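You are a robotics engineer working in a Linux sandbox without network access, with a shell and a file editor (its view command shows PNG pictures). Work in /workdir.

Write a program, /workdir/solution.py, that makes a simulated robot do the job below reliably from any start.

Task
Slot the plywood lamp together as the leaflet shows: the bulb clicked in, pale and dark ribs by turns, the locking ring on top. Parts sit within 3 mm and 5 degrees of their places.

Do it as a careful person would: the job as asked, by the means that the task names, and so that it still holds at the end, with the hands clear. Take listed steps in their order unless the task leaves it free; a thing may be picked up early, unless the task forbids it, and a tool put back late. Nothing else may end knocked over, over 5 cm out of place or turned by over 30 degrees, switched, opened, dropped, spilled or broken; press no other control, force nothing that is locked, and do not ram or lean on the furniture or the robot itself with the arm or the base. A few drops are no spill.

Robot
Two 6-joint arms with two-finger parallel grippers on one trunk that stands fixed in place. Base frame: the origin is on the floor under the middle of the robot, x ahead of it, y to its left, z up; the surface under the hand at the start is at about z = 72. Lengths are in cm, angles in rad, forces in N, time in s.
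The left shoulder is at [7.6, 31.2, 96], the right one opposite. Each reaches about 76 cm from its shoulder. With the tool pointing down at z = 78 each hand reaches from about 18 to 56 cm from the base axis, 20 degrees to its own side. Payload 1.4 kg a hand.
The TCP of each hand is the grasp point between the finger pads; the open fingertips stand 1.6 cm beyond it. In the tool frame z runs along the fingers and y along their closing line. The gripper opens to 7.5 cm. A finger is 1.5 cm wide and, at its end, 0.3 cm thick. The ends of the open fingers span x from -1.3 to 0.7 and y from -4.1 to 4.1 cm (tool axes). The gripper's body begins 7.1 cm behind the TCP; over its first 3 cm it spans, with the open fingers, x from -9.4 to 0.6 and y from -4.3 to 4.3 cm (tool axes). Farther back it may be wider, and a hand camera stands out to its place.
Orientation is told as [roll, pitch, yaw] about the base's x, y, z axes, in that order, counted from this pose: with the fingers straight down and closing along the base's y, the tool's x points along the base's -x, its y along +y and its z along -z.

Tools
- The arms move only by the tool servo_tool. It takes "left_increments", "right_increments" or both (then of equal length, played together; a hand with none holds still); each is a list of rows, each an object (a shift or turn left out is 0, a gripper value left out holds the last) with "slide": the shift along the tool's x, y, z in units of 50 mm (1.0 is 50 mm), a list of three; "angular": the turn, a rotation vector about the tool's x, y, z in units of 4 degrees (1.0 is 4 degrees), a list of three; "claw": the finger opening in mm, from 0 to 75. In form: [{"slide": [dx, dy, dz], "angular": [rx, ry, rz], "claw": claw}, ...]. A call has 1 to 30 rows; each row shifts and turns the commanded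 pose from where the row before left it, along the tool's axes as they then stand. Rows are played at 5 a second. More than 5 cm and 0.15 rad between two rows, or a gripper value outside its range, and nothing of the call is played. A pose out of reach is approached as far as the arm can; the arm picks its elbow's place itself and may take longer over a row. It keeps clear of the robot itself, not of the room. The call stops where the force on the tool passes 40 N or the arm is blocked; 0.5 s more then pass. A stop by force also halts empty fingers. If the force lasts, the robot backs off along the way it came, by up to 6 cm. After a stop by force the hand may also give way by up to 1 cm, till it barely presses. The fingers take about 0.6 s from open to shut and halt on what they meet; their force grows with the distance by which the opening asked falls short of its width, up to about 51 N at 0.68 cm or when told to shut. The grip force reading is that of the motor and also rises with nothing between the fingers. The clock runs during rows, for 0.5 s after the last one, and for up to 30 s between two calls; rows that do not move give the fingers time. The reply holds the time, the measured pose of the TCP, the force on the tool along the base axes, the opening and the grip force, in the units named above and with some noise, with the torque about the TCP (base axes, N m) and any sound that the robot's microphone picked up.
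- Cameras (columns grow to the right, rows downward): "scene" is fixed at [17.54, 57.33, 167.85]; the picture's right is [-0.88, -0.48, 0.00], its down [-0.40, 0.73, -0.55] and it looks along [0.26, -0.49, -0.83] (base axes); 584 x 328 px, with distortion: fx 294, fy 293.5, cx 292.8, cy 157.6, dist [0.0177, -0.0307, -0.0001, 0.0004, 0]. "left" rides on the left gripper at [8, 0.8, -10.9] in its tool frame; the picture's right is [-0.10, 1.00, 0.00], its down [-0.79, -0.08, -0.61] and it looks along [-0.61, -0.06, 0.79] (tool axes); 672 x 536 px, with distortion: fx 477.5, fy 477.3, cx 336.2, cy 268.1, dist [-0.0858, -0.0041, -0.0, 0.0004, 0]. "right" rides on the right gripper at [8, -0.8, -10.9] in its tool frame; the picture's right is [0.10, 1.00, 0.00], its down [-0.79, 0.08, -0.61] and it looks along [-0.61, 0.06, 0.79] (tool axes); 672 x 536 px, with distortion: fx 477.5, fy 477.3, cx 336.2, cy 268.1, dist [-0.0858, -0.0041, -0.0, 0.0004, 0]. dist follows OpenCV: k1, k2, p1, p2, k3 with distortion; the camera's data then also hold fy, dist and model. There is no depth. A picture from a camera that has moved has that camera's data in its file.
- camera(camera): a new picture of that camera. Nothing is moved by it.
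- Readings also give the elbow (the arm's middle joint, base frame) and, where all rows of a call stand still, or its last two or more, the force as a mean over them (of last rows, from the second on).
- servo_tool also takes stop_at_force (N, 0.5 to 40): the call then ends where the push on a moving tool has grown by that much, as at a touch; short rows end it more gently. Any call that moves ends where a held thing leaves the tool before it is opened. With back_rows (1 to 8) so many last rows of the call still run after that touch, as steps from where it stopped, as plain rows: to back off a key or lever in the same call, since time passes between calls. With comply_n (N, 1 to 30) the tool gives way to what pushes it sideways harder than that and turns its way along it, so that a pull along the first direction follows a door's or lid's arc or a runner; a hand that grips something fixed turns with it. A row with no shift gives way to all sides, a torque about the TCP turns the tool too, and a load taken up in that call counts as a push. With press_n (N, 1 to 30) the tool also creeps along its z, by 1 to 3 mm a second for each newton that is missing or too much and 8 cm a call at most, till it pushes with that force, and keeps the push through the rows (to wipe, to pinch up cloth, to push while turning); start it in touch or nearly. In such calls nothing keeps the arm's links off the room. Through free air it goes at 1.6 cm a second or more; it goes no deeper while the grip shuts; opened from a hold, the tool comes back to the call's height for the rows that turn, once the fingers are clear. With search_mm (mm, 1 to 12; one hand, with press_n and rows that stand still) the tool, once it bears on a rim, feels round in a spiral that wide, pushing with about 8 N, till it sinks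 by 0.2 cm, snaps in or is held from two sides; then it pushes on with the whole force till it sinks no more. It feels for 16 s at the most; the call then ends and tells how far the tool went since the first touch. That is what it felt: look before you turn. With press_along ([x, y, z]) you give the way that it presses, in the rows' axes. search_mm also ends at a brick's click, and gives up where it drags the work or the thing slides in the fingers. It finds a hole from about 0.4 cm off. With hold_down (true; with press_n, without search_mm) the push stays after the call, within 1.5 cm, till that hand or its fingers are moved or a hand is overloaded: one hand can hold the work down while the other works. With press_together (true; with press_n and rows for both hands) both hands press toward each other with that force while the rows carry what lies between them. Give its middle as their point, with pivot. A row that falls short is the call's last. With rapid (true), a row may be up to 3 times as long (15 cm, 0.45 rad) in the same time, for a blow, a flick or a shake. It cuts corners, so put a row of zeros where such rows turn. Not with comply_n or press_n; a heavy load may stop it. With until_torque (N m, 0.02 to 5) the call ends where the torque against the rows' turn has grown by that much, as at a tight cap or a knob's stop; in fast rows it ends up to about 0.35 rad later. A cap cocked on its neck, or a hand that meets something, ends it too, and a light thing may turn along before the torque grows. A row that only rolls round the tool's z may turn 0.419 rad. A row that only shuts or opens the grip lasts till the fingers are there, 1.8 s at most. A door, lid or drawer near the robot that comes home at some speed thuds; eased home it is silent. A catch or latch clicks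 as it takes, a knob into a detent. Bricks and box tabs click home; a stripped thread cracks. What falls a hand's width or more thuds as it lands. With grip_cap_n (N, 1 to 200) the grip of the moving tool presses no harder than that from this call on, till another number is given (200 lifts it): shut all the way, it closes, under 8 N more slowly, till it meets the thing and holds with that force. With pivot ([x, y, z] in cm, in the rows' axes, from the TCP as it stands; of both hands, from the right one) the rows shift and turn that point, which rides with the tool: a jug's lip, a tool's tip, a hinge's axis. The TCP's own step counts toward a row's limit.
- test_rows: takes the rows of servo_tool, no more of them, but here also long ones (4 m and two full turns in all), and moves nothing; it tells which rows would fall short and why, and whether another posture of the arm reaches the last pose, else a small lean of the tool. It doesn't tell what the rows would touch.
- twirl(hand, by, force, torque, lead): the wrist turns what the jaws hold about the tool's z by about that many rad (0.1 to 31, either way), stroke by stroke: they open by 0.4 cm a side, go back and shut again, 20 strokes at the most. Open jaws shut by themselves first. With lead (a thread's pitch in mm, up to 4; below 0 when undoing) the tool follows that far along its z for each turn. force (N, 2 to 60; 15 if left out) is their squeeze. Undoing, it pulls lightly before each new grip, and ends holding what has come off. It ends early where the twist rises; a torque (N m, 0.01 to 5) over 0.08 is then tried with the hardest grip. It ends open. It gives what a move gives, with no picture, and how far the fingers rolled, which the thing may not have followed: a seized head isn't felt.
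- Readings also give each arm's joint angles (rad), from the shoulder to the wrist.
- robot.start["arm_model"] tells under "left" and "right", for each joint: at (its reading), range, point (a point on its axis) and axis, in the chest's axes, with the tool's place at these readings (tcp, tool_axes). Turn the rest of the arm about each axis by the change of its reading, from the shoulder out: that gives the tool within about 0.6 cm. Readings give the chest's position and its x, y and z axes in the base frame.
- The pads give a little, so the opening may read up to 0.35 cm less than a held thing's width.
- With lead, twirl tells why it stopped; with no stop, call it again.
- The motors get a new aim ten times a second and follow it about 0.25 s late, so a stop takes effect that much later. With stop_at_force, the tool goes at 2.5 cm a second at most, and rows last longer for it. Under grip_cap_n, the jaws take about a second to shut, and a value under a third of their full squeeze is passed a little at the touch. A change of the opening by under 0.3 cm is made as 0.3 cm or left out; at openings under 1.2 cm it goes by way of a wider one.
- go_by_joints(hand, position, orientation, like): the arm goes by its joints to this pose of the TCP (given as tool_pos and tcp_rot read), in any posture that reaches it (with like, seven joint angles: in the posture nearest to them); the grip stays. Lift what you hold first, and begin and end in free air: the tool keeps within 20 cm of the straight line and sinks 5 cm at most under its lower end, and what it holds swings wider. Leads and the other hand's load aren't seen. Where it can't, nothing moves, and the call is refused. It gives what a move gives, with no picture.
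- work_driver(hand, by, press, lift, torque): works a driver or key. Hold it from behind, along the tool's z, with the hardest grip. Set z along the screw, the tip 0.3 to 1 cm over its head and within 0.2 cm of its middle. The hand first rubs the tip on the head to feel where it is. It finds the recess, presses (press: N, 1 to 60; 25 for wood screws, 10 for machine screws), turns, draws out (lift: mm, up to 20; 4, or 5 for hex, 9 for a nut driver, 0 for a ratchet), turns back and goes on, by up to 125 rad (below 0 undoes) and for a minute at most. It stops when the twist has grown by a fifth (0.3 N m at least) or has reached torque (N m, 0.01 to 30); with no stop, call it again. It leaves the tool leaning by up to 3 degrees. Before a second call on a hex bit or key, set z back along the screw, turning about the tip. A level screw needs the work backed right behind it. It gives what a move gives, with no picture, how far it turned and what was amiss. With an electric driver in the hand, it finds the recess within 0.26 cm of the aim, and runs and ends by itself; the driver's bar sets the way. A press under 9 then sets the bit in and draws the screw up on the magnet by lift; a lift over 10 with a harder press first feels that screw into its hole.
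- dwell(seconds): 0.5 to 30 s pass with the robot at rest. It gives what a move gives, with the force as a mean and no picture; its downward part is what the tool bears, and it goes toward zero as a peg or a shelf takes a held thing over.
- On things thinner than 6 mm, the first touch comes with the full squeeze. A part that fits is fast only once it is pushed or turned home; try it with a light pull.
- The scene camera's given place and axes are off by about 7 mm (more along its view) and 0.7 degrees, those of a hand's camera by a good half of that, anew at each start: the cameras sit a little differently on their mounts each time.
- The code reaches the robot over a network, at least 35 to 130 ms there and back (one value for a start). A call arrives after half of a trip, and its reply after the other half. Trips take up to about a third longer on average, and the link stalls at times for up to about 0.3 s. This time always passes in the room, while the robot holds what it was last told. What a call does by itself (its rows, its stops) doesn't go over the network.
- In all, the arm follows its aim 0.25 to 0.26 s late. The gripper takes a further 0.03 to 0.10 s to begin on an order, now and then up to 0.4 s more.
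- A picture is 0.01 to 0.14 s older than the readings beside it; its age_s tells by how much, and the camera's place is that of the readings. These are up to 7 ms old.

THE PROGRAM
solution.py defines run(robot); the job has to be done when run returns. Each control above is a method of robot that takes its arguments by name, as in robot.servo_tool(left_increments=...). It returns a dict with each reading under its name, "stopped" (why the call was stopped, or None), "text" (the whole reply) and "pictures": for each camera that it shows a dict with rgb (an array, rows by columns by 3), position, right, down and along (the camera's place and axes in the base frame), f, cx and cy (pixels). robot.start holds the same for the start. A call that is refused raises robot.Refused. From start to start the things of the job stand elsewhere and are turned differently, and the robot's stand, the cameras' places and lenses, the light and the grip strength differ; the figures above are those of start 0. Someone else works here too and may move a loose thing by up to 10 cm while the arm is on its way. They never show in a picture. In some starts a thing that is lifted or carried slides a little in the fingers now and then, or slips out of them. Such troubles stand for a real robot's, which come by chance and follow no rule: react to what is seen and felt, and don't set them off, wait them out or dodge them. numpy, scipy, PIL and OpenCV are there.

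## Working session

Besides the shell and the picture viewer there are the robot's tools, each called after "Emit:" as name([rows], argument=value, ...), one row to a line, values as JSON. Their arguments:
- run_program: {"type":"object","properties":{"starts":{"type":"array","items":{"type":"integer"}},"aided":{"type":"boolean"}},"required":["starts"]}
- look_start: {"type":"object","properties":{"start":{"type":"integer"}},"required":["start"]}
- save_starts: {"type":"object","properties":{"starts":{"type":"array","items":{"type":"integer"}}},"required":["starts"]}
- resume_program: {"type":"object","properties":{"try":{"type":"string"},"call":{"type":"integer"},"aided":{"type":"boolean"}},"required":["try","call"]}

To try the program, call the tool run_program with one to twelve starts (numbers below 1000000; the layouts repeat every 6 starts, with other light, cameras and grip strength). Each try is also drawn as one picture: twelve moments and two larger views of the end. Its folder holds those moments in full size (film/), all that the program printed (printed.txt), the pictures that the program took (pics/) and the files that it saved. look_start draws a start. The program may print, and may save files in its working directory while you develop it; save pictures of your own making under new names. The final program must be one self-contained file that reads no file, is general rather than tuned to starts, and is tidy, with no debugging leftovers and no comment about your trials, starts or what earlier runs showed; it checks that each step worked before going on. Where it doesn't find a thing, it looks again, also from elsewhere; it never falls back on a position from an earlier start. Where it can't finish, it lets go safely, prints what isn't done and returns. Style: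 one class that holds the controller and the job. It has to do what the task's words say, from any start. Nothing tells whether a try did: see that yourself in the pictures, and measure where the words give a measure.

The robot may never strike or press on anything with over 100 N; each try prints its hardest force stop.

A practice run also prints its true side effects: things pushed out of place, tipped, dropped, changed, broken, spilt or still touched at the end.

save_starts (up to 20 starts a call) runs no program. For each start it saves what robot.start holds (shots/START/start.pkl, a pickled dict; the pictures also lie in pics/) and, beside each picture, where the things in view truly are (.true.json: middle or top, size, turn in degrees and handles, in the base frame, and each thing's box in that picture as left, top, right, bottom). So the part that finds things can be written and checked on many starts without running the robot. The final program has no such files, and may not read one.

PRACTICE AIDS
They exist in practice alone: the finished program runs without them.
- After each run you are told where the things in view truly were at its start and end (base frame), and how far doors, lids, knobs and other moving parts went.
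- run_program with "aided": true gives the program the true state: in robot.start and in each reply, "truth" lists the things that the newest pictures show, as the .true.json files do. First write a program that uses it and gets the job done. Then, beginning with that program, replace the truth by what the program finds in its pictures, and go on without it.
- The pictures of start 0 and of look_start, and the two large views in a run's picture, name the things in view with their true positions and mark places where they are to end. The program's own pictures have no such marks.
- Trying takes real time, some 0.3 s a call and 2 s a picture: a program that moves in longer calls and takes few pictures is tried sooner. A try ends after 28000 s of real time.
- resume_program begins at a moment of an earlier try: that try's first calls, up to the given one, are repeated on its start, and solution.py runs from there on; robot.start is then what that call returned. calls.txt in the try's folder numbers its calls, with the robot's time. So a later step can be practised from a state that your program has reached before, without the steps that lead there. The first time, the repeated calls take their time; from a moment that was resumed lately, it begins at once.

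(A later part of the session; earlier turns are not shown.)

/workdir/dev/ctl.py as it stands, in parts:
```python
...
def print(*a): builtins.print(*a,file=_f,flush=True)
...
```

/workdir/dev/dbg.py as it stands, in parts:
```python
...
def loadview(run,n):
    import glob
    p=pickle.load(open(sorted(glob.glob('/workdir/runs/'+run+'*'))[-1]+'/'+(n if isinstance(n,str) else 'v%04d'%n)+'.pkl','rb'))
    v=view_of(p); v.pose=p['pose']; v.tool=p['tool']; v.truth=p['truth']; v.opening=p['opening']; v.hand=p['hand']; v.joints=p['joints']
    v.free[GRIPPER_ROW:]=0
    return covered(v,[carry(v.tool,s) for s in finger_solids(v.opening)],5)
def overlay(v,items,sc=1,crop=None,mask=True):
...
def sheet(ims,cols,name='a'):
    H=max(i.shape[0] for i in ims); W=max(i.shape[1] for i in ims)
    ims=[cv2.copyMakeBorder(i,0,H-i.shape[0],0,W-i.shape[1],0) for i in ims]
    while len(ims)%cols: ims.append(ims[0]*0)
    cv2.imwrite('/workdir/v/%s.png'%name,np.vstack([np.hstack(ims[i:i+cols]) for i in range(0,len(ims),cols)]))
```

```bash
cd /workdir; ls; ls dev runs; wc -l dev/*.py
```

```text
dev
pics
runs
shots
solution.py
start0
v
dev:
__pycache__
build.sh
ctl.py
dbg.py
kin.py
lamp.py
mont.py
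p1_geom.py
p2_vision.py
p3_parts.py
p4_ctl.py
vis.py

runs:
002_start0
003_start0
004_start0
005_start0
005_start1
005_start9
006_start0
   60 dev/ctl.py
   74 dev/dbg.py
   39 dev/kin.py
  560 dev/lamp.py
   10 dev/mont.py
  143 dev/p1_geom.py
  183 dev/p2_vision.py
   70 dev/p3_parts.py
  164 dev/p4_ctl.py
   80 dev/vis.py
 1383 total
```

```bash
cd /workdir; cat dev/p1_geom.py dev/p2_vision.py
```

```text
from types import SimpleNamespace

import cv2
import numpy as np
from scipy.ndimage import map_coordinates
from scipy.optimize import least_squares
from scipy.spatial.transform import Rotation

HANDS = ("left", "right")
SIDE = {"left": 1, "right": -1}
JOINTS = [0, 1, 3, 4, 5, 6]  # the third of the seven readings is a dummy
EX, EY, EZ = np.eye(3)
TOOL_DOWN = np.diag([-1.0, 1.0, -1.0])
TABLE = 72.0

# ------------------------------------------------------------------ poses (4 x 4, cm)


def turn(vector):
    """Rotation matrix of a rotation vector."""
    return cv2.Rodrigues(np.asarray(vector, float))[0]


def pose_of(place=(0, 0, 0), axes=None):
    pose = np.eye(4)
    pose[:3, 3] = place
    if axes is not None:
        pose[:3, :3] = axes
    return pose


def shift(x=0.0, y=0.0, z=0.0):
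    return pose_of((x, y, z))


def spin(degrees, axis=EZ):
    return pose_of(axes=turn(np.radians(degrees) * axis))


def tool_at(place, yaw=0.0, tilt=0.0):
    """Tool pose whose fingers point down and, by `tilt` degrees, toward the bearing `yaw`."""
    return pose_of(place) @ spin(yaw) @ spin(-tilt, EY) @ pose_of(axes=TOOL_DOWN)


def inverse(pose):
    return pose_of(-pose[:3, :3].T @ pose[:3, 3], pose[:3, :3].T)


def carry(pose, points):
    return np.asarray(points, float) @ pose[:3, :3].T + pose[:3, 3]


def step_of(vector):
    """Pose of a shift and a rotation vector, six numbers in all."""
    return pose_of(vector[:3], turn(vector[3:]))


def gap(start, end):
    """The six numbers that lead from one pose to another, in the first one's axes."""
    relative = inverse(start) @ end
    return np.r_[relative[:3, 3], Rotation.from_matrix(relative[:3, :3]).as_rotvec()]


def between(start, end, share):
    return start @ step_of(gap(start, end) * share)


def bearing(vector):
    return np.degrees(np.arctan2(vector[1], vector[0]))


def heading(degrees):
    return np.array([np.cos(np.radians(degrees)), np.sin(np.radians(degrees)), 0.0])


def wrap(degrees, period=360.0):
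    return (degrees + period / 2) % period - period / 2


def upright(pose, height=None):
    """The same place and heading with the z axis vertical."""
    place = np.r_[pose[:2, 3], pose[2, 3] if height is None else height]
    return pose_of(place) @ spin(bearing(pose[:2, 0] + [pose[1, 1], -pose[0, 1]]))


def square(axes):
    """The rotation matrix nearest to rounded axes."""
    left, _, right = np.linalg.svd(axes)
    return left @ right


# ------------------------------------------------------------------ arm kinematics


def chain_of(start, hand):
    model = start["arm_model"][hand]
    chest = pose_of(start["chest position"], square(np.array(start["chest axes"]).T))
    axes = np.array(model["axis"])[JOINTS] @ chest[:3, :3].T
    return SimpleNamespace(
        zero=np.array(model["at"])[JOINTS], limits=np.array(model["range"])[JOINTS],
        points=carry(chest, np.array(model["point"])[JOINTS]),
        axes=axes / np.linalg.norm(axes, axis=1)[:, None],
        tool=chest @ pose_of(model["tcp"], square(np.array(model["tool_axes"]).T)))


def forward(chain, joints):
    """Tool pose, and a point on and the direction of each joint's axis."""
    rotation, offset = np.eye(3), np.zeros(3)
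    points, axes = np.zeros((2, 6, 3))
    for i in range(6):
        points[i], axes[i] = rotation @ chain.points[i] + offset, rotation @ chain.axes[i]
        bend = turn(axes[i] * (joints[i] - chain.zero[i]))
        rotation, offset = bend @ rotation, bend @ (offset - points[i]) + points[i]
    return pose_of(offset, rotation) @ chain.tool, points, axes


def solve_joints(chain, goal, joints=(0, 0.6, 1.3, 0.9, 1.57, 0)):
    """Joint angles for a tool pose and their least distance from a limit (negative: out of reach)."""
    joints = np.array(joints, float)
    weights = np.array([1, 1, 1, 20, 20, 20])
    for _ in range(50):
        pose, points, axes = forward(chain, joints)
        error = (gap(pose, goal).reshape(2, 3) @ pose[:3, :3].T).ravel() * weights
        if error @ error < 1e-6:
            break
        jacobian = np.c_[np.cross(axes, pose[:3, 3] - points), axes].T * weights[:, None]
        change = np.linalg.solve(jacobian.T @ jacobian + 0.3 * np.eye(6), jacobian.T @ error)
        joints += change * min(1.0, 0.4 / np.abs(change).max())
        joints[2] = max(joints[2], 0.0)
    margin = np.minimum(joints - chain.limits[:, 0], chain.limits[:, 1] - joints).min()
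    return joints, margin if error @ error < 0.01 else -1.0


def flex(chain, joints, faults):
    """True tool pose in the frame of the read one, from six joint offsets and four sags."""
    pose, points, axes = forward(chain, joints)
    hand = 0.75 * points[5] + 0.25 * pose[:3, 3]
    masses = np.array([[0, 0, 0], [1, 0.8, 1], [1, 0.8, 0], [1, 0, 0], [1, 0, 0], [0, 0, 0]])
    levers = masses @ np.array([hand, points[3], points[2]]) - masses.sum(1)[:, None] * points
    torques = levers[:, 0] * axes[:, 1] - levers[:, 1] * axes[:, 0]
    sag = np.r_[0, faults[6:] / [100, 50, 10, 10], 0] * torques
    return inverse(pose) @ forward(chain, joints + faults[:6] + sag)[0]


# ------------------------------------------------------------------ pictures and edge fitting
# An outline is an array with one row per edge point: place (3), tangent (3), the direction
# toward the brighter or warmer side (3), and which of the following the edge shows in.

BRIGHT, WARM, EITHER = 0, 1, 2
GRIPPER_ROW = 425  # the gripper's body covers the picture from this row on


def camera_pose(picture):
    return pose_of(picture["position"], square(np.array([picture[k] for k in ("right", "down", "along")]).T))


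def view_of(picture):
    rgb = picture["rgb"].astype(np.float32)
    grey = cv2.GaussianBlur(cv2.cvtColor(rgb, cv2.COLOR_RGB2GRAY), (0, 0), 0.6)
    warm = 250 * (0.7 * rgb[..., 0] + 0.3 * rgb[..., 1] - rgb[..., 2]) / (rgb.max(2) + 60)
    return SimpleNamespace(
        rgb=rgb, layers=(grey, cv2.GaussianBlur(warm, (0, 0), 0.9)), told=camera_pose(picture),
        lens=np.array([[picture["f"], 0, picture["cx"]], [0, picture["fy"], picture["cy"]], [0, 0, 1.0]]),
        dist=np.array(picture["dist"], float), free=np.ones(grey.shape, np.uint8), responses=None)


def pixels(view, points):
    """Pixels of points given in the camera's frame."""
    depth = np.maximum(points[..., 2], 0.5)
    x, y = points[..., 0] / depth, points[..., 1] / depth
    k1, k2, p1, p2, k3 = view.dist
    rr = np.minimum(x * x + y * y, 2.0)
    gain = 1 + rr * (k1 + rr * (k2 + rr * k3))
    u = x * gain + 2 * p1 * x * y + p2 * (rr + 2 * x * x)
    v = y * gain + 2 * p2 * x * y + p1 * (rr + 2 * y * y)
    return np.stack([view.lens[0, 0] * u + view.lens[0, 2], view.lens[1, 1] * v + view.lens[1, 2]], -1)


def project(view, points):
    return pixels(view, carry(inverse(view.pose), points))


def is_free(view, uv):
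    """Which pixels lie in the picture and are not known to be covered."""
    height, width = view.free.shape
    u = np.clip(uv[..., 0] + 0.5, 0, width - 1).astype(int)
    v = np.clip(uv[..., 1] + 0.5, 0, height - 1).astype(int)
    return (view.free[v, u] > 0) & (u > 2) & (v > 2) & (u < width - 3) & (v < height - 3)


def covered(view, solids, margin=3):
    """A copy of the view with convex solids (arrays of points) marked as covering it."""
    free = view.free.copy()
    for solid in solids:
        hull = cv2.convexHull(np.clip(project(view, solid), -3000, 3000).astype(np.int32))
        cv2.fillConvexPoly(free, hull, 0)
        cv2.polylines(free, [hull], True, 0, 2 * margin + 1)
    return SimpleNamespace(**{**vars(view), "free": free})


def line(start, end, count, side, layer=BRIGHT):
    start, end = np.array(start, float), np.array(end, float)
    share = (np.arange(count)[:, None] + 0.7) / (count + 0.4)
    rest = np.r_[(end - start) / np.linalg.norm(end - start), side, layer]
    return np.c_[start + share * (end - start), np.tile(rest, (count, 1))]


def arc(radius, height, degrees, outward, layer=BRIGHT):
    """Points of a level circle; `outward` is 1 if the outside is the brighter side, else -1."""
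    angles = np.radians(np.asarray(degrees, float))
    out = np.c_[np.cos(angles), np.sin(angles), 0 * angles]
    return np.c_[radius * out + height * EZ, np.cross(EZ, out), outward * out, np.full(len(out), layer)]


def placed(pose, outline):
    axes = pose[:3, :3].T
    return np.c_[carry(pose, outline[:, :3]), outline[:, 3:6] @ axes, outline[:, 6:9] @ axes, outline[:, 9]]


def draw(view, outline, relative):
    """Pixels of an outline's points and unit normals toward the brighter side.

    `relative` is the outline's pose in the camera's frame, or a stack of such poses."""
    axes = np.swapaxes(relative[..., :3, :3], -1, -2)
    points = outline[:, :3] @ axes + relative[..., None, :3, 3]
    uv = pixels(view, points)
    along = pixels(view, points + 0.01 * outline[:, 3:6] @ axes) - uv
    aside = pixels(view, points + 0.01 * outline[:, 6:9] @ axes) - uv
    normal = along[..., ::-1] * [1, -1] / (np.linalg.norm(along, axis=-1, keepdims=True) + 1e-9)
    return uv, normal * np.where((normal * aside).sum(-1, keepdims=True) < 0, -1, 1)


def find_edges(view, outline, relative, reach):
    """For the outline's visible points, the nearest fitting edges within `reach` pixels."""
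    uv, normal = draw(view, outline, relative)
    seen = is_free(view, uv)
    outline, uv, normal = outline[seen], uv[seen], normal[seen]
    offsets = np.arange(-reach - 1.0, reach + 1.1, 0.5)
    spots = uv[:, None] + offsets[:, None] * normal[:, None]
    grey, warm = (map_coordinates(layer, [spots[..., 1], spots[..., 0]], order=1, mode="nearest")
                  for layer in view.layers)
    grey, warm = grey[:, 2:] - grey[:, :-2], warm[:, 2:] - warm[:, :-2]
    slope = np.choose(outline[:, 9:].astype(int), [grey, warm, np.hypot(grey, warm)])
    before, middle, after = slope[:, :-2], slope[:, 1:-1], slope[:, 2:]
    peaks = (middle >= before) & (middle > after) & (middle > 3.5) & is_free(view, spots[:, 2:-2])
    merit = np.where(peaks, np.sqrt(np.abs(middle)) * np.exp(-0.7 * (offsets[2:-2] / reach) ** 2), 0)
    best = np.arange(len(uv)), merit.argmax(1)
    bend = np.minimum(before[best] - 2 * middle[best] + after[best], -1e-6)
    offset = offsets[2:-2][best[1]] + 0.5 * np.clip(0.5 * (before[best] - after[best]) / bend, -0.5, 0.5)
    found = merit[best] > 0
    return SimpleNamespace(points=outline[found, :3], normal=normal[found], seen=len(uv),
                           target=(uv + offset[:, None] * normal)[found])


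def fit(views, outline_of, guess, slack, reaches=(8, 5, 3, 2)):
    """Refine a thing's pose until its outline lies on the edges of the pictures.

    `outline_of(eye)` gives the outline as seen from a place in the thing's frame; `slack` says how
    far the pose may differ from the guess (x, y, z in cm, then turns about them in degrees)."""
    stiffness = np.diag(1 / (np.array(slack) * np.r_[1, 1, 1, np.radians([1, 1, 1])]) ** 2)
    pose = guess
    for reach in reaches:
        marks = [find_edges(view, outline_of((inverse(pose) @ view.pose)[:3, 3]), inverse(view.pose) @ pose, reach)
                 for view in views]
        for _ in range(4):
            rows, misses = [], []
            for view, mark in zip(views, marks):
                relative = inverse(view.pose) @ pose
                points = carry(relative, mark.points)
                uv = pixels(view, points)
                pull = np.stack([((pixels(view, points + 1e-3 * axis) - uv) * mark.normal).sum(1) / 1e-3
                                 for axis in relative[:3, :3].T], 1)
                rows.append(np.c_[pull, np.cross(mark.points, pull)])
                misses.append(((mark.target - uv) * mark.normal).sum(1))
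            rows, misses = np.vstack(rows), np.concatenate(misses)
            scale = 0.2 * reach + 0.1
            weights = 1 / (1 + (misses / scale) ** 2) / (scale + 0.3) ** 2
            normal_matrix = rows.T @ (weights[:, None] * rows) + stiffness
            change = rows.T @ (weights * misses) + stiffness @ gap(pose, guess)
            pose = pose @ step_of(np.linalg.solve(normal_matrix, change))
    hits, seen = int((np.abs(misses) < 1.0).sum()), sum(mark.seen for mark in marks)
    return SimpleNamespace(pose=pose, hits=hits, seen=seen, share=hits / max(seen, 1))


def edge_responses(view):
    """For each kind of edge and 16 directions: how clearly such an edge shows near each pixel."""
    if view.responses is None:
        slopes = [cv2.resize(np.dstack(np.gradient(cv2.GaussianBlur(layer, (0, 0), 0.7))[::-1]), None, fx=0.5,
                             fy=0.5, interpolation=cv2.INTER_AREA) for layer in view.layers]
        maps = np.zeros((3, 16) + slopes[0].shape[:2], np.float32)
        for layer, slope in enumerate(slopes):
            strength = np.linalg.norm(slope, axis=2) + 1e-6
            for k in range(16):
                agreement = np.maximum(slope @ heading(22.5 * k)[:2] / strength, 0) ** 8
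                near = cv2.dilate((agreement * np.clip(strength / 4 - 0.3, 0, 1)).astype(np.float32), np.ones((3, 3)))
                maps[layer, k] = cv2.GaussianBlur(near, (0, 0), 0.7)
        either = maps[:2].max(0)
        maps[2] = np.maximum(either, np.roll(either, 8, 0))
        view.responses = maps
    return view.responses


def search(view, outline_of, middle, radius, yaws, pitch=0.35, count=3):
    """The likeliest few upright poses of a thing within `radius` of the pose `middle`."""
    maps = edge_responses(view)
    steps = np.arange(-radius, radius + 0.01, pitch)
    spots = np.stack(np.meshgrid(steps, steps, [0.0]), -1).reshape(-1, 3)
    spots = spots[np.linalg.norm(spots, axis=1) <= radius + 0.01] + middle[:3, 3]
    centre = project(view, spots)
    spots = spots[(np.abs(centre - view.lens[:2, 2]) < view.lens[:2, 2] + 80).all(1)]
    tiles = np.round(spots[:, :2] / 6) @ [1000, 1]
    found = []
    for yaw in yaws:
        for tile in np.unique(tiles):
            poses = np.tile(middle @ spin(yaw), ((tiles == tile).sum(), 1, 1))
            poses[:, :3, 3] = spots[tiles == tile]
            outline = outline_of((inverse(poses[len(poses) // 2]) @ view.pose)[:3, 3])
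            outline = outline[np.linspace(0, len(outline) - 1, min(len(outline), 70)).astype(int)]
            uv, normal = draw(view, outline, inverse(view.pose) @ poses)
            seen = is_free(view, uv)
            direction = np.round(np.arctan2(normal[..., 1], normal[..., 0]) * 8 / np.pi).astype(int) % 16
            u, v = (np.where(seen, uv[..., k] / 2, 0).astype(int) for k in (0, 1))
            score = (maps[outline[:, 9].astype(int), direction, v, u] * seen).sum(1) / (seen.sum(1) + 0.3 * len(outline))
            found.append((score.max(), poses[score.argmax()]))
    return [pose for _, pose in sorted(found, key=lambda item: -item[0])[:count]]
```

```bash
cd /workdir; cat dev/p3_parts.py dev/p4_ctl.py dev/dbg.py; cat solution.py
```

```text
# ------------------------------------------------------------------ the parts' shapes (cm)

FOOT_RADIUS, FOOT_HEIGHT = 9.5, 2.4
RECESS_RADIUS, SLOT_DEPTH = 2.53, 1.5
SLOT_INNER, SLOT_OUTER, SLOT_WIDTH = 5.39, 8.41, 0.42
AROUND = np.arange(0, 360, 6.0)


def finger_outline(opening):
    """Silhouette of both fingers in the tool's frame."""
    one = placed(shift(y=opening / 2), np.vstack([
        line((0.56, 0.335, 1.27), (0.57, 0.69, -0.8), 10, EY), line((0.61, 0.59, -0.83), (0.635, 1.85, -3.9), 10, EY),
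        line((-0.36, 0.02, 1.61), (0.57, 0.03, 1.63), 8, -EY), line((-3.29, 0.09, -1.47), (-0.55, 0, 1.62), 10, -EY)]))
    return np.vstack([one, placed(pose_of(axes=np.diag([1, -1, 1])), one)])


def finger_solids(opening):
    corners = np.array([(0.65, 0, 1.65), (0.65, 0.35, 1.65), (-0.6, 0, 1.65), (0.7, 0, -7), (0.7, 2.7, -5.8),
                        (-7.5, 0, -6), (-7.5, 1.5, -6)]) + [0, opening / 2, 0]
    return [corners, corners * [1, -1, 1]]


def foot_outline(eye, slots=range(12), recess=True):
    """The foot's frame lies in the middle of its top face, x along slot 0."""
    half = SLOT_WIDTH / 2
    slot = np.vstack([line((SLOT_INNER, half, 0), (SLOT_OUTER, half, 0), 7, EY),
                      line((SLOT_INNER, -half, 0), (SLOT_OUTER, -half, 0), 7, -EY),
                      arc(SLOT_INNER, 0, [0], -1), arc(SLOT_OUTER, 0, [0], 1)])
    near = np.array([heading(angle) @ eye > FOOT_RADIUS + 1 for angle in AROUND])
    far = np.array([heading(angle) @ eye < FOOT_RADIUS - 1 for angle in AROUND])
    pieces = [placed(spin(30 * k), slot) for k in slots]
    pieces += [arc(FOOT_RADIUS, 0, AROUND[near], -1), arc(FOOT_RADIUS, 0, AROUND[far], -1, WARM)]
    return np.vstack(pieces + [arc(RECESS_RADIUS, 0, AROUND[::2], 1)] * recess)


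def spot_foot(view):
    """Find the bare foot by its slots, even if the camera's pose is off by some degrees."""
    grey = view.layers[BRIGHT]
    ground = cv2.morphologyEx(grey, cv2.MORPH_CLOSE, np.ones((15, 15)))
    dark = ((grey < 0.6 * ground) & (ground > 90) & (view.free > 0)).astype(np.uint8)
    middles, ends = [], []
    for contour in cv2.findContours(dark, cv2.RETR_LIST, cv2.CHAIN_APPROX_NONE)[0]:
        if 20 < len(contour) < 300:
            rays = cv2.undistortPoints(contour.astype(float), view.lens, view.dist)[:, 0]
            rays = np.c_[rays, np.ones(len(rays))] @ view.pose[:3, :3].T
            spots = view.pose[:3, 3] + rays * (TABLE + FOOT_HEIGHT - view.pose[2, 3]) / np.minimum(rays[:, 2:], -0.05)
            middle = spots.mean(0)
            axes = np.linalg.svd(spots - middle, full_matrices=False)[2]
            length, width = np.ptp((spots - middle) @ axes[:2].T, axis=0)
            if 2.2 < length < 4.2 and width < 0.9:
                middles += [middle, middle]
                ends += [middle + 6.9 * axes[0], middle - 6.9 * axes[0]]
    if not ends:
        return None
    middles, ends = np.array(middles), np.array(ends)
    close = np.linalg.norm(ends[:, None] - ends, axis=2) < 2.0
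    members = close[close.sum(1).argmax()]
    if members.sum() < 5:
        return None
    centre, middles = ends[members].mean(0), middles[members]
    angles = np.radians([bearing(middle - centre) for middle in middles])
    yaw = np.angle(np.exp(12j * angles).sum()) / 12
    model = np.array([6.9 * heading(30 * k) for k in np.round((angles - yaw) * 6 / np.pi)])
    guess, target = pose_of(centre) @ spin(np.degrees(yaw)), project(view, middles)
    change = least_squares(lambda x: np.r_[(project(view, carry(guess @ step_of(x), model)) - target).ravel(), 8 * x[3:]],
                           np.zeros(6), loss="soft_l1").x
    result = fit([view], foot_outline, guess @ step_of(change), (3, 3, 3, 8, 8, 8), (6, 4, 3, 2, 2))
    return result.pose if result.share > 0.6 and result.hits > 90 else None


class LampBuilder:
    """Drives both arms, keeps track of the parts and builds the lamp.

    Poses are true poses in the base frame; `told` marks what the robot itself reports."""

    def __init__(self, robot):
        self.robot = robot
        self.reply = robot.start
        self.chain = {hand: chain_of(robot.start, hand) for hand in HANDS}
        self.faults = {hand: np.zeros(10) for hand in HANDS}
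        self.command = {hand: self.told(hand) for hand in HANDS}
        self.told_mount = {hand: inverse(self.told(hand)) @ camera_pose(robot.start["pictures"][hand]) for hand in HANDS}
        self.mount = dict(self.told_mount)
        self.foot = None

    # -------------------------------------------------------------- moving

    def told(self, hand):
        return pose_of(self.reply[hand + "_tool_pos"],
                       Rotation.from_euler("xyz", self.reply[hand + "_tcp_rot"]).as_matrix() @ TOOL_DOWN)

    def joints(self, hand):
        return np.array(self.reply[hand + "_joint angles"])[JOINTS]

    def opening(self, hand):
        return self.reply[hand + "_width"]

    def flex(self, hand, joints=None):
        return flex(self.chain[hand], self.joints(hand) if joints is None else joints, self.faults[hand])

    def tool(self, hand):
        """Where the tool is."""
        return self.told(hand) @ self.flex(hand)

    def aim(self, hand):
        """Where the tool is told to be."""
        return self.command[hand] @ self.flex(hand)

    def command_for(self, hand, goal, joints):
        """The command that brings the tool to a true pose, its joint angles and their margin."""
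        for _ in range(3):
            command = goal @ inverse(self.flex(hand, joints))
            joints, margin = solve_joints(self.chain[hand], command, joints)
        return command, joints, margin

    def margin(self, hand, goal):
        """How easily the hand reaches a pose (rad from a joint limit; negative: not at all)."""
        return self.command_for(hand, goal, solve_joints(self.chain[hand], goal)[0])[2]

    def rows_for(self, hand, path, step, twist):
        """Servo rows along straight legs through the poses of `path`, and the commands they reach."""
        rows, commands = [], []
        start, command, joints = self.aim(hand), self.command[hand], self.joints(hand)
        for goal in path:
            leg = gap(start, goal)
            count = int(np.ceil(max(np.linalg.norm(leg[:3]) / step, np.linalg.norm(leg[3:]) / np.radians(twist), 1e-3)))
            for k in range(1, count + 1):
                target, joints, margin = self.command_for(hand, between(start, goal, k / count), joints)
                if margin < 0.005:
                    return None, None
                change, command = gap(command, target), target
                rows.append({"slide": list(change[:3] / 5), "angular": list(np.degrees(change[3:]) / 4)})
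                commands.append(command)
            start = goal
        return rows, commands

    def move(self, hand, path, step=3.0, twist=6.0, claw=None, rest=0, **options):
        """Follow a path at `step` cm and `twist` degrees a row; False if it was not played to its end."""
        rows, commands = self.rows_for(hand, path, step, twist)
        if rows is None:
            return False
        if claw is not None:
            rows[0]["claw"] = 10 * claw
        rows, commands = rows + [{}] * rest, commands + commands[-1:] * rest
        for k in range(0, len(rows), 30):
            self.reply = self.robot.servo_tool(**{hand + "_increments": rows[k:k + 30]}, **options)
            self.command[hand] = commands[k:k + 30][-1]
            if self.reply["stopped"] or "out of reach" in self.reply["text"]:
                self.command[hand] = self.told(hand)
                return False
        return True

    def grip(self, hand, opening, force=200):
        self.reply = self.robot.servo_tool(**{hand + "_increments": [{"claw": 10 * opening}]}, grip_cap_n=force)
        return self.opening(hand)

    # -------------------------------------------------------------- looking

    def look(self, hand):
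        view = view_of(self.robot.camera(camera=hand)["pictures"][hand])
        view.hand, view.joints, view.opening = hand, self.joints(hand), self.opening(hand)
        return self.place_view(view)

    def place_view(self, view):
        """Give a view its true pose and mask the gripper, by the present calibration."""
        hand = view.hand
        view.tool = view.told @ inverse(self.told_mount[hand]) @ self.flex(hand, view.joints)
        view.pose = view.tool @ self.mount[hand]
        view.free = np.ones_like(view.free)
        view.free[GRIPPER_ROW:] = 0
        return covered(view, [carry(view.tool, solid) for solid in finger_solids(view.opening)], 5)

    def viewpoint(self, hand, target, yaw, tilt, distance, angle=24.0, roll=0.0):
        """Tool pose that shows `target` at `angle` degrees from the fingers' direction."""
        axes = tool_at((0, 0, 0), yaw, tilt) @ spin(roll, EX)
        sight = distance * np.array([-np.sin(np.radians(angle)), 0, np.cos(np.radians(angle))])
        return pose_of(target) @ axes @ pose_of(-sight - self.mount[hand][:3, 3])

    def calibrate_mount(self, hand, views):
        """Where the camera sits on the hand, from the fingers' silhouette."""
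        brightest = np.minimum(np.max([view.layers[BRIGHT] for view in views], axis=0), 130)
        blend = SimpleNamespace(**{**vars(views[0]), "layers": (brightest, 0 * brightest), "pose": np.eye(4),
                                   "free": np.ones_like(views[0].free)})
        outline = placed(inverse(self.told_mount[hand]), finger_outline(blend.opening))
        result = fit([blend], lambda eye: outline, np.eye(4), (0.3, 0.3, 0.5, 0.2, 0.2, 0.2), (40, 25, 15, 8, 4, 2, 2))
        if result.share < 0.6:
            raise RuntimeError(f"the {hand} camera does not show its fingers")
        self.mount[hand] = self.told_mount[hand] @ inverse(result.pose)

    def calibrate_arm(self, hand, sightings):
        """The arm's joint offsets and sag, from sightings (view, foot in the camera's frame)."""
        def foot_from(view, relative, faults):
            tool = view.told @ inverse(self.told_mount[hand]) @ flex(self.chain[hand], view.joints, faults)
            return tool @ self.mount[hand] @ relative

        def misses(x):
            foot = first @ shift(x[10], x[11]) @ spin(x[12])
            errors = np.array([gap(foot, foot_from(*sighting, x[:10])) for sighting in sightings])
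            errors[:, 5] = wrap(errors[:, 5], np.pi / 6)
            return np.r_[(errors / [0.12, 0.12, 0.12, 0.004, 0.004, 0.004]).ravel(), x[:10] / spread]

        def unturned(view, relative):
            yaw = bearing((inverse(first) @ foot_from(view, relative, self.faults[hand]))[:2, 0])
            return view, relative @ spin(wrap(yaw, 30) - yaw)

        spread = np.radians([1, 3, 3, 4, 3, 4, 2, 1.5, 1.5, 1.5])
        first = upright(foot_from(*sightings[0], self.faults[hand]), TABLE + FOOT_HEIGHT)
        sightings = [unturned(*sighting) for sighting in sightings]
        result = least_squares(misses, np.r_[self.faults[hand], 0, 0, 0], x_scale=np.r_[spread, 1, 1, 1])
        self.faults[hand] = result.x[:10]
        self.foot = first @ shift(*result.x[10:12]) @ spin(result.x[12])
        return np.abs(result.fun[:-10]).max()

    def calibrate(self, hand):
        """Look at the foot from several sides, above all parts; returns the views taken."""
        facing = -40 * SIDE[hand]
        views, sightings = [], []
        middle = self.foot[:3, 3] if self.foot is not None else np.array([42.0, 0.0, TABLE + FOOT_HEIGHT])
        for yaw, tilt, roll, angle in ((0, 8, 0, 22), (-40, 8, 0, 22), (-25, 25, 12, 18), (0, 30, 0, 14),
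                                       (30, 20, -10, 18), (45, 8, 0, 22), (0, 18, 0, 30)):
            low, high = (self.viewpoint(hand, middle, facing - SIDE[hand] * yaw, tilt, distance, angle, SIDE[hand] * roll)
                         for distance in (20, 40))
            goal = between(low, high, (95 - low[2, 3]) / (high[2, 3] - low[2, 3]))
            if not self.move(hand, [goal], claw=7.5, rest=1):
                continue
            views.append(self.look(hand))
            foot = spot_foot(views[-1])
            if foot is not None:
                sightings.append((views[-1], inverse(views[-1].pose) @ foot))
                middle = upright(foot, TABLE + FOOT_HEIGHT)[:3, 3]
        self.calibrate_mount(hand, views)
        self.worst = self.calibrate_arm(hand, sightings), len(views), len(sightings)
        return [self.place_view(view) for view in views]
import pickle, builtins, time, sys
import numpy as np, cv2
import lamp
from lamp import *
np.set_printoptions(precision=2,suppress=True,linewidth=220)
_f=[None]
def log(*a):
    if _f[0] is None: _f[0]=open('log.txt','w')
    builtins.print(*a,file=_f[0],flush=True)
def g6(a,b):
    v=gap(a,b); return np.r_[v[:3],np.degrees(v[3:])]
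def w6(a,b):
    v=(gap(a,b).reshape(2,3)@a[:3,:3].T).ravel(); return np.r_[v[:3],np.degrees(v[3:])]
def xyz(p): return np.r_[p[:3,3],bearing(p[:2,0]),np.degrees(np.arccos(min(1,abs(p[2,2]))))]
class Spy:
    "counts calls like calls.txt and keeps the last picture"
    def __init__(s,r): s.r=r; s.start=r.start; s.Refused=r.Refused; s.n=0; s.truth=r.start.get('truth'); s.pic=None
    def __getattr__(s,name):
        def f(**k):
            s.n+=1; out=getattr(s.r,name)(**k); s.truth=out.get('truth',s.truth)
            if name=='camera': s.pic=out['pictures'][k['camera']]
            return out
        return f
STATE=('chain','faults','command','told_mount','mount','foot')
class Dbg(LampBuilder):
    verbose=True
    def __init__(s,robot,state=None):
        robot=Spy(robot); s.tag=''
        if state is None: super().__init__(robot)
        else:
            s.__dict__.update(pickle.load(open('/workdir/runs/'+state+'.state','rb'))); s.robot=robot; robot.n=s.calls
    def mark(s,name):
        s.reply=s.robot.dwell(seconds=0.5); s.calls=s.robot.n
        d={k:v for k,v in s.__dict__.items() if k not in('robot','views')}
        pickle.dump(d,open(name+'.state','wb')); log('MARK',name,'call',s.calls)
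    def note(s,hand,what=''):
        ex=[l for l in s.reply['text'].split('\n') if not l.startswith(('t:','left_','right_','chest')) and 'joints allow' not in l]
        log(' ',s.robot.n,what,hand[0],'at',s.tool(hand)[:3,3],'lag',w6(s.aim(hand),s.tool(hand)),'F',s.reply[hand+'_force'],'w',s.opening(hand),s.reply['stopped'] or '',ex or '')
    def move(s,hand,path,*a,**k):
        n=s.robot.n; ok=super().move(hand,path,*a,**k)
        if n==s.robot.n: log('  UNREACHABLE',hand,xyz(path[-1]))
        elif s.verbose or not ok or 'sound' in s.reply['text'] or 'heard' in s.reply['text']: s.note(hand)
        return ok
    def grip(s,hand,*a,**k):
        w=super().grip(hand,*a,**k)
        if s.verbose: s.note(hand,'grip')
        return w
    def look(s,hand,name=None):
        v=super().look(hand); v.n=s.robot.n
        p=dict(s.robot.pic); p.update(pose=v.pose,tool=v.tool,hand=hand,opening=v.opening,joints=v.joints,truth=s.robot.truth,mount=s.mount[hand])
        pickle.dump(p,open((name or 'v%04d'%s.robot.n)+'.pkl','wb'))
        return v
    def true(s,name,k=0): return [x for x in s.robot.truth if x['name']==name][k]
def loadview(run,n):
    import glob
    p=pickle.load(open(sorted(glob.glob('/workdir/runs/'+run+'*'))[-1]+'/'+(n if isinstance(n,str) else 'v%04d'%n)+'.pkl','rb'))
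    v=view_of(p); v.pose=p['pose']; v.tool=p['tool']; v.truth=p['truth']; v.opening=p['opening']; v.hand=p['hand']; v.joints=p['joints']
    v.free[GRIPPER_ROW:]=0
    return covered(v,[carry(v.tool,s) for s in finger_solids(v.opening)],5)
def overlay(v,items,sc=1,crop=None,mask=True):
    im=v.rgb.astype(np.uint8)[...,::-1].copy()
    if mask: im[(cv2.dilate(v.free,np.ones((3,3)))>0)&(v.free==0)]=(255,128,0)
    im=cv2.resize(im,None,fx=sc,fy=sc,interpolation=cv2.INTER_CUBIC)
    for outline_of,pose in items:
        o=outline_of((inverse(pose)@v.pose)[:3,3]); uv,n=draw(v,o,inverse(v.pose)@pose)
        for (a,b),k in zip(uv,o[:,9]):
            if abs(a)<2000 and abs(b)<2000: cv2.circle(im,(int(((a+.5)*sc-.5)*16),int(((b+.5)*sc-.5)*16)),16,[(0,255,0),(255,0,255),(0,0,255)][int(k)],-1,cv2.LINE_AA,4)
    if crop is not None: x,y,w,h=[int(c*sc) for c in crop]; im=im[max(y,0):max(y,0)+h,max(x,0):max(x,0)+w]
    return cv2.rotate(im,cv2.ROTATE_180)
def sheet(ims,cols,name='a'):
    H=max(i.shape[0] for i in ims); W=max(i.shape[1] for i in ims)
    ims=[cv2.copyMakeBorder(i,0,H-i.shape[0],0,W-i.shape[1],0) for i in ims]
    while len(ims)%cols: ims.append(ims[0]*0)
    cv2.imwrite('/workdir/v/%s.png'%name,np.vstack([np.hstack(ims[i:i+cols]) for i in range(0,len(ims),cols)]))
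import sys; sys.path.insert(0,'/workdir/dev')
from dbg import *
def run(robot):
    c=Dbg(robot); c.verbose=False
    for h in HANDS:
        t=time.time(); c.calibrate(h); log(h,c.worst,np.degrees(c.faults[h]),g6(c.told_mount[h],c.mount[h]),xyz(c.foot),time.time()-t)
        c.move(h,[tool_at([30,42*SIDE[h],97],0,10)])
    c.mark('cal')
    def v(h,name,target,yaw,tilt,dist,ang=24,via=None):
        g=c.viewpoint(h,target,yaw,tilt,dist,ang); up=lambda p:shift(z=max(0,95-p[2,3]))@p
        if c.move(h,[up(c.aim(h)),up(g),g],rest=1):
            w=c.look(h,name); f=spot_foot(w)
            if f is not None: log(name,w6(c.foot@spin(wrap(bearing(f[:2,0])-bearing(c.foot[:2,0]))//30*30),f))
    P=lambda n,k=0:np.array(c.true(n,k)['centre'])
    v('left','ring1',P('locking ring'),-10,0,28)
    v('left','ring2',P('locking ring'),-10,15,22,20)
    rk=(P('pale rib',0)+P('pale rib',5))/2; yaw=c.true('pale rib')['yaw']-180
    v('left','rack1',rk-[0,0,5],yaw,20,36,30)
    v('left','rack2',rk-[0,0,2],yaw,45,28,28)
    v('left','foot1',c.foot[:3,3],-50,45,24,24)
    c.move('left',[tool_at([34,10,97],-30,20),tool_at([30,42,97],0,10)])
    v('right','wheel1',P('notched wheel'),10,0,20,22)
    v('right','wheel2',P('notched wheel')+[0,0,0],35,25,17,24)
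    v('right','bulb1',[30.9,-11.8,75],45,5,18,24)
    v('right','bulb2',[30.9,-11.8,75],70,25,17,24)
    v('right','foot2',c.foot[:3,3],50,45,24,24)
    v('right','tube1',P('diffuser tube')+[0,0,3],25,30,30,28)
    v('right','tube2',P('diffuser tube')+[0,0,2],25,45,22,28)
    rk=(P('dark rib',0)+P('dark rib',5))/2; yaw=c.true('dark rib')['yaw']-180
    v('right','rack3',rk-[0,0,5],yaw,20,36,30)
    v('right','rack4',rk-[0,0,2],yaw,45,28,28)
```

```bash
cd /workdir; cat dev/build.sh; cat dev/mont.py; ls runs/006_start0; cat runs/006_start0/log.txt; python3 - <<'E'
import sys; sys.path.insert(0,'dev')
from dbg import *
ims=[overlay(loadview('006',n),[],mask=False) for n in ['ring1','ring2','wheel1','wheel2']]
sheet(ims,2)
ims=[overlay(loadview('006',n),[],mask=False) for n in ['bulb1','bulb2','tube1','tube2']]
sheet(ims,2,'b')
ims=[overlay(loadview('006',n),[],mask=False) for n in ['rack1','rack2','rack3','rack4']]
sheet(ims,2,'c')
v=loadview('006','wheel1')
for t in v.truth: print(t)
E
```

```text
cd /workdir/dev; cat p[0-9]*.py > lamp.py
import sys,pickle,cv2,numpy as np,glob
d=sorted(glob.glob('/workdir/runs/'+sys.argv[1]+'*'))[-1]; cols=int(sys.argv[2]); sc=float(sys.argv[3])
ims=[]
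for n in sys.argv[4:]:
    p=pickle.load(open(f'{d}/{n}.pkl','rb')); im=p['rgb'][...,::-1]
    if im.shape[0]==536: im=cv2.rotate(im,cv2.ROTATE_180)
    else: im=cv2.copyMakeBorder(im,0,536-328,0,672-584,0)
    im=cv2.resize(im,None,fx=sc,fy=sc,interpolation=cv2.INTER_CUBIC if sc>1 else cv2.INTER_AREA); cv2.putText(im,n,(5,20),0,0.6,(0,255,255),2); ims.append(im)
while len(ims)%cols: ims.append(ims[0]*0)
cv2.imwrite('/workdir/v/a.png',np.vstack([np.hstack(ims[i:i+cols]) for i in range(0,len(ims),cols)]))
bulb1.pkl
bulb2.pkl
cal.state
calls.txt
film
film.png
foot1.pkl
foot2.pkl
log.txt
pics
printed.txt
rack1.pkl
rack2.pkl
rack3.pkl
rack4.pkl
ring1.pkl
ring2.pkl
solution.py
tube1.pkl
tube2.pkl
v0002.pkl
v0004.pkl
v0006.pkl
v0008.pkl
v0010.pkl
v0012.pkl
v0015.pkl
v0017.pkl
v0019.pkl
v0021.pkl
v0023.pkl
v0025.pkl
v0027.pkl
wheel1.pkl
wheel2.pkl
  UNREACHABLE left [ 36.1  -7.   95.  180.    8. ]
left (np.float64(0.8165183789712498), 6, 6) [ 0.    1.03 -0.17  1.79  3.96 -3.4  -0.41 -0.06  0.36 -0.49] [-0.33  0.2  -0.28  0.23  0.01  0.09] [43.95 -3.39 74.4  -0.93  0.  ] 11.61358094215393
right (np.float64(1.1415512672118544), 7, 7) [-0.   -0.36  0.25  0.63  1.13 -0.24  0.35  0.12  0.51 -0.91] [0.22 0.09 0.27 0.26 0.06 0.1 ] [43.54 -4.75 74.4  -2.11  0.  ] 13.785378217697144
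MARK cal call 29
ring1 [ 0.13  1.57 -0.38  0.33  0.31  1.01]
foot1 [ 0.14  1.4  -0.12 -0.27  0.36  1.41]
bulb1 [-0.01  0.14  0.04  0.33 -0.15 29.91]
bulb2 [-0.13  0.24 -0.05  0.39  0.02 29.95]
foot2 [-0.06  0.07 -0.1   0.07  0.06 29.68]
rack3 [-0.23 -0.61 -0.53 -0.9   0.47 29.97]
{'name': 'lamp foot', 'centre': [43.8, -4.6, 73.2], 'size': [19.0, 19.0, 2.4], 'yaw': -92.0, 'tilt': 0, 'foot_top_z': [72.0, 74.4]}
{'name': 'diffuser tube', 'centre': [62.9, -6.5, 80.0], 'size': [5.0, 5.0, 16.0], 'yaw': -101.0, 'tilt': 0, 'foot_top_z': [72.0, 88.0]}
{'name': 'notched wheel', 'centre': [36.1, -30.0, 73.7], 'size': [13.0, 13.0, 3.4], 'yaw': -76.0, 'tilt': 0, 'foot_top_z': [72.0, 75.4]}
{'name': 'pale rib', 'centre': [56.8, 34.2, 81.9], 'size': [5.1, 0.4, 18.9], 'yaw': 167.0, 'tilt': 0, 'foot_top_z': [72.5, 91.4]}
{'name': 'pale rib', 'centre': [56.0, 30.7, 81.9], 'size': [5.1, 0.4, 18.9], 'yaw': 167.0, 'tilt': 0, 'foot_top_z': [72.5, 91.4]}
{'name': 'pale rib', 'centre': [55.1, 27.2, 81.9], 'size': [5.1, 0.4, 18.9], 'yaw': 167.0, 'tilt': 0, 'foot_top_z': [72.5, 91.4]}
{'name': 'pale rib', 'centre': [54.3, 23.7, 81.9], 'size': [5.1, 0.4, 18.9], 'yaw': 167.0, 'tilt': 0, 'foot_top_z': [72.5, 91.4]}
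{'name': 'pale rib', 'centre': [53.5, 20.2, 81.9], 'size': [5.1, 0.4, 18.9], 'yaw': 167.0, 'tilt': 0, 'foot_top_z': [72.5, 91.4]}
{'name': 'pale rib', 'centre': [52.7, 16.7, 81.9], 'size': [5.1, 0.4, 18.9], 'yaw': 167.0, 'tilt': 0, 'foot_top_z': [72.5, 91.4]}
{'name': 'dark rib', 'centre': [51.6, -22.4, 81.9], 'size': [5.1, 0.4, 18.9], 'yaw': -172.0, 'tilt': 0, 'foot_top_z': [72.5, 91.4]}
{'name': 'dark rib', 'centre': [52.1, -25.9, 81.9], 'size': [5.1, 0.4, 18.9], 'yaw': -172.0, 'tilt': 0, 'foot_top_z': [72.5, 91.4]}
{'name': 'dark rib', 'centre': [52.7, -29.5, 81.9], 'size': [5.1, 0.4, 18.9], 'yaw': -172.0, 'tilt': 0, 'foot_top_z': [72.5, 91.4]}
{'name': 'dark rib', 'centre': [53.2, -33.1, 81.9], 'size': [5.1, 0.4, 18.9], 'yaw': -172.0, 'tilt': 0, 'foot_top_z': [72.5, 91.4]}
{'name': 'dark rib', 'centre': [53.7, -36.6, 81.9], 'size': [5.1, 0.4, 18.9], 'yaw': -172.0, 'tilt': 0, 'foot_top_z': [72.5, 91.4]}
{'name': 'dark rib', 'centre': [54.2, -40.2, 81.9], 'size': [5.1, 0.4, 18.9], 'yaw': -172.0, 'tilt': 0, 'foot_top_z': [72.5, 91.4]}
{'name': 'locking ring', 'centre': [34.5, 20.8, 73.3], 'size': [16.6, 16.6, 0.6], 'yaw': -83.0, 'tilt': 0, 'foot_top_z': [73.0, 73.6]}
```

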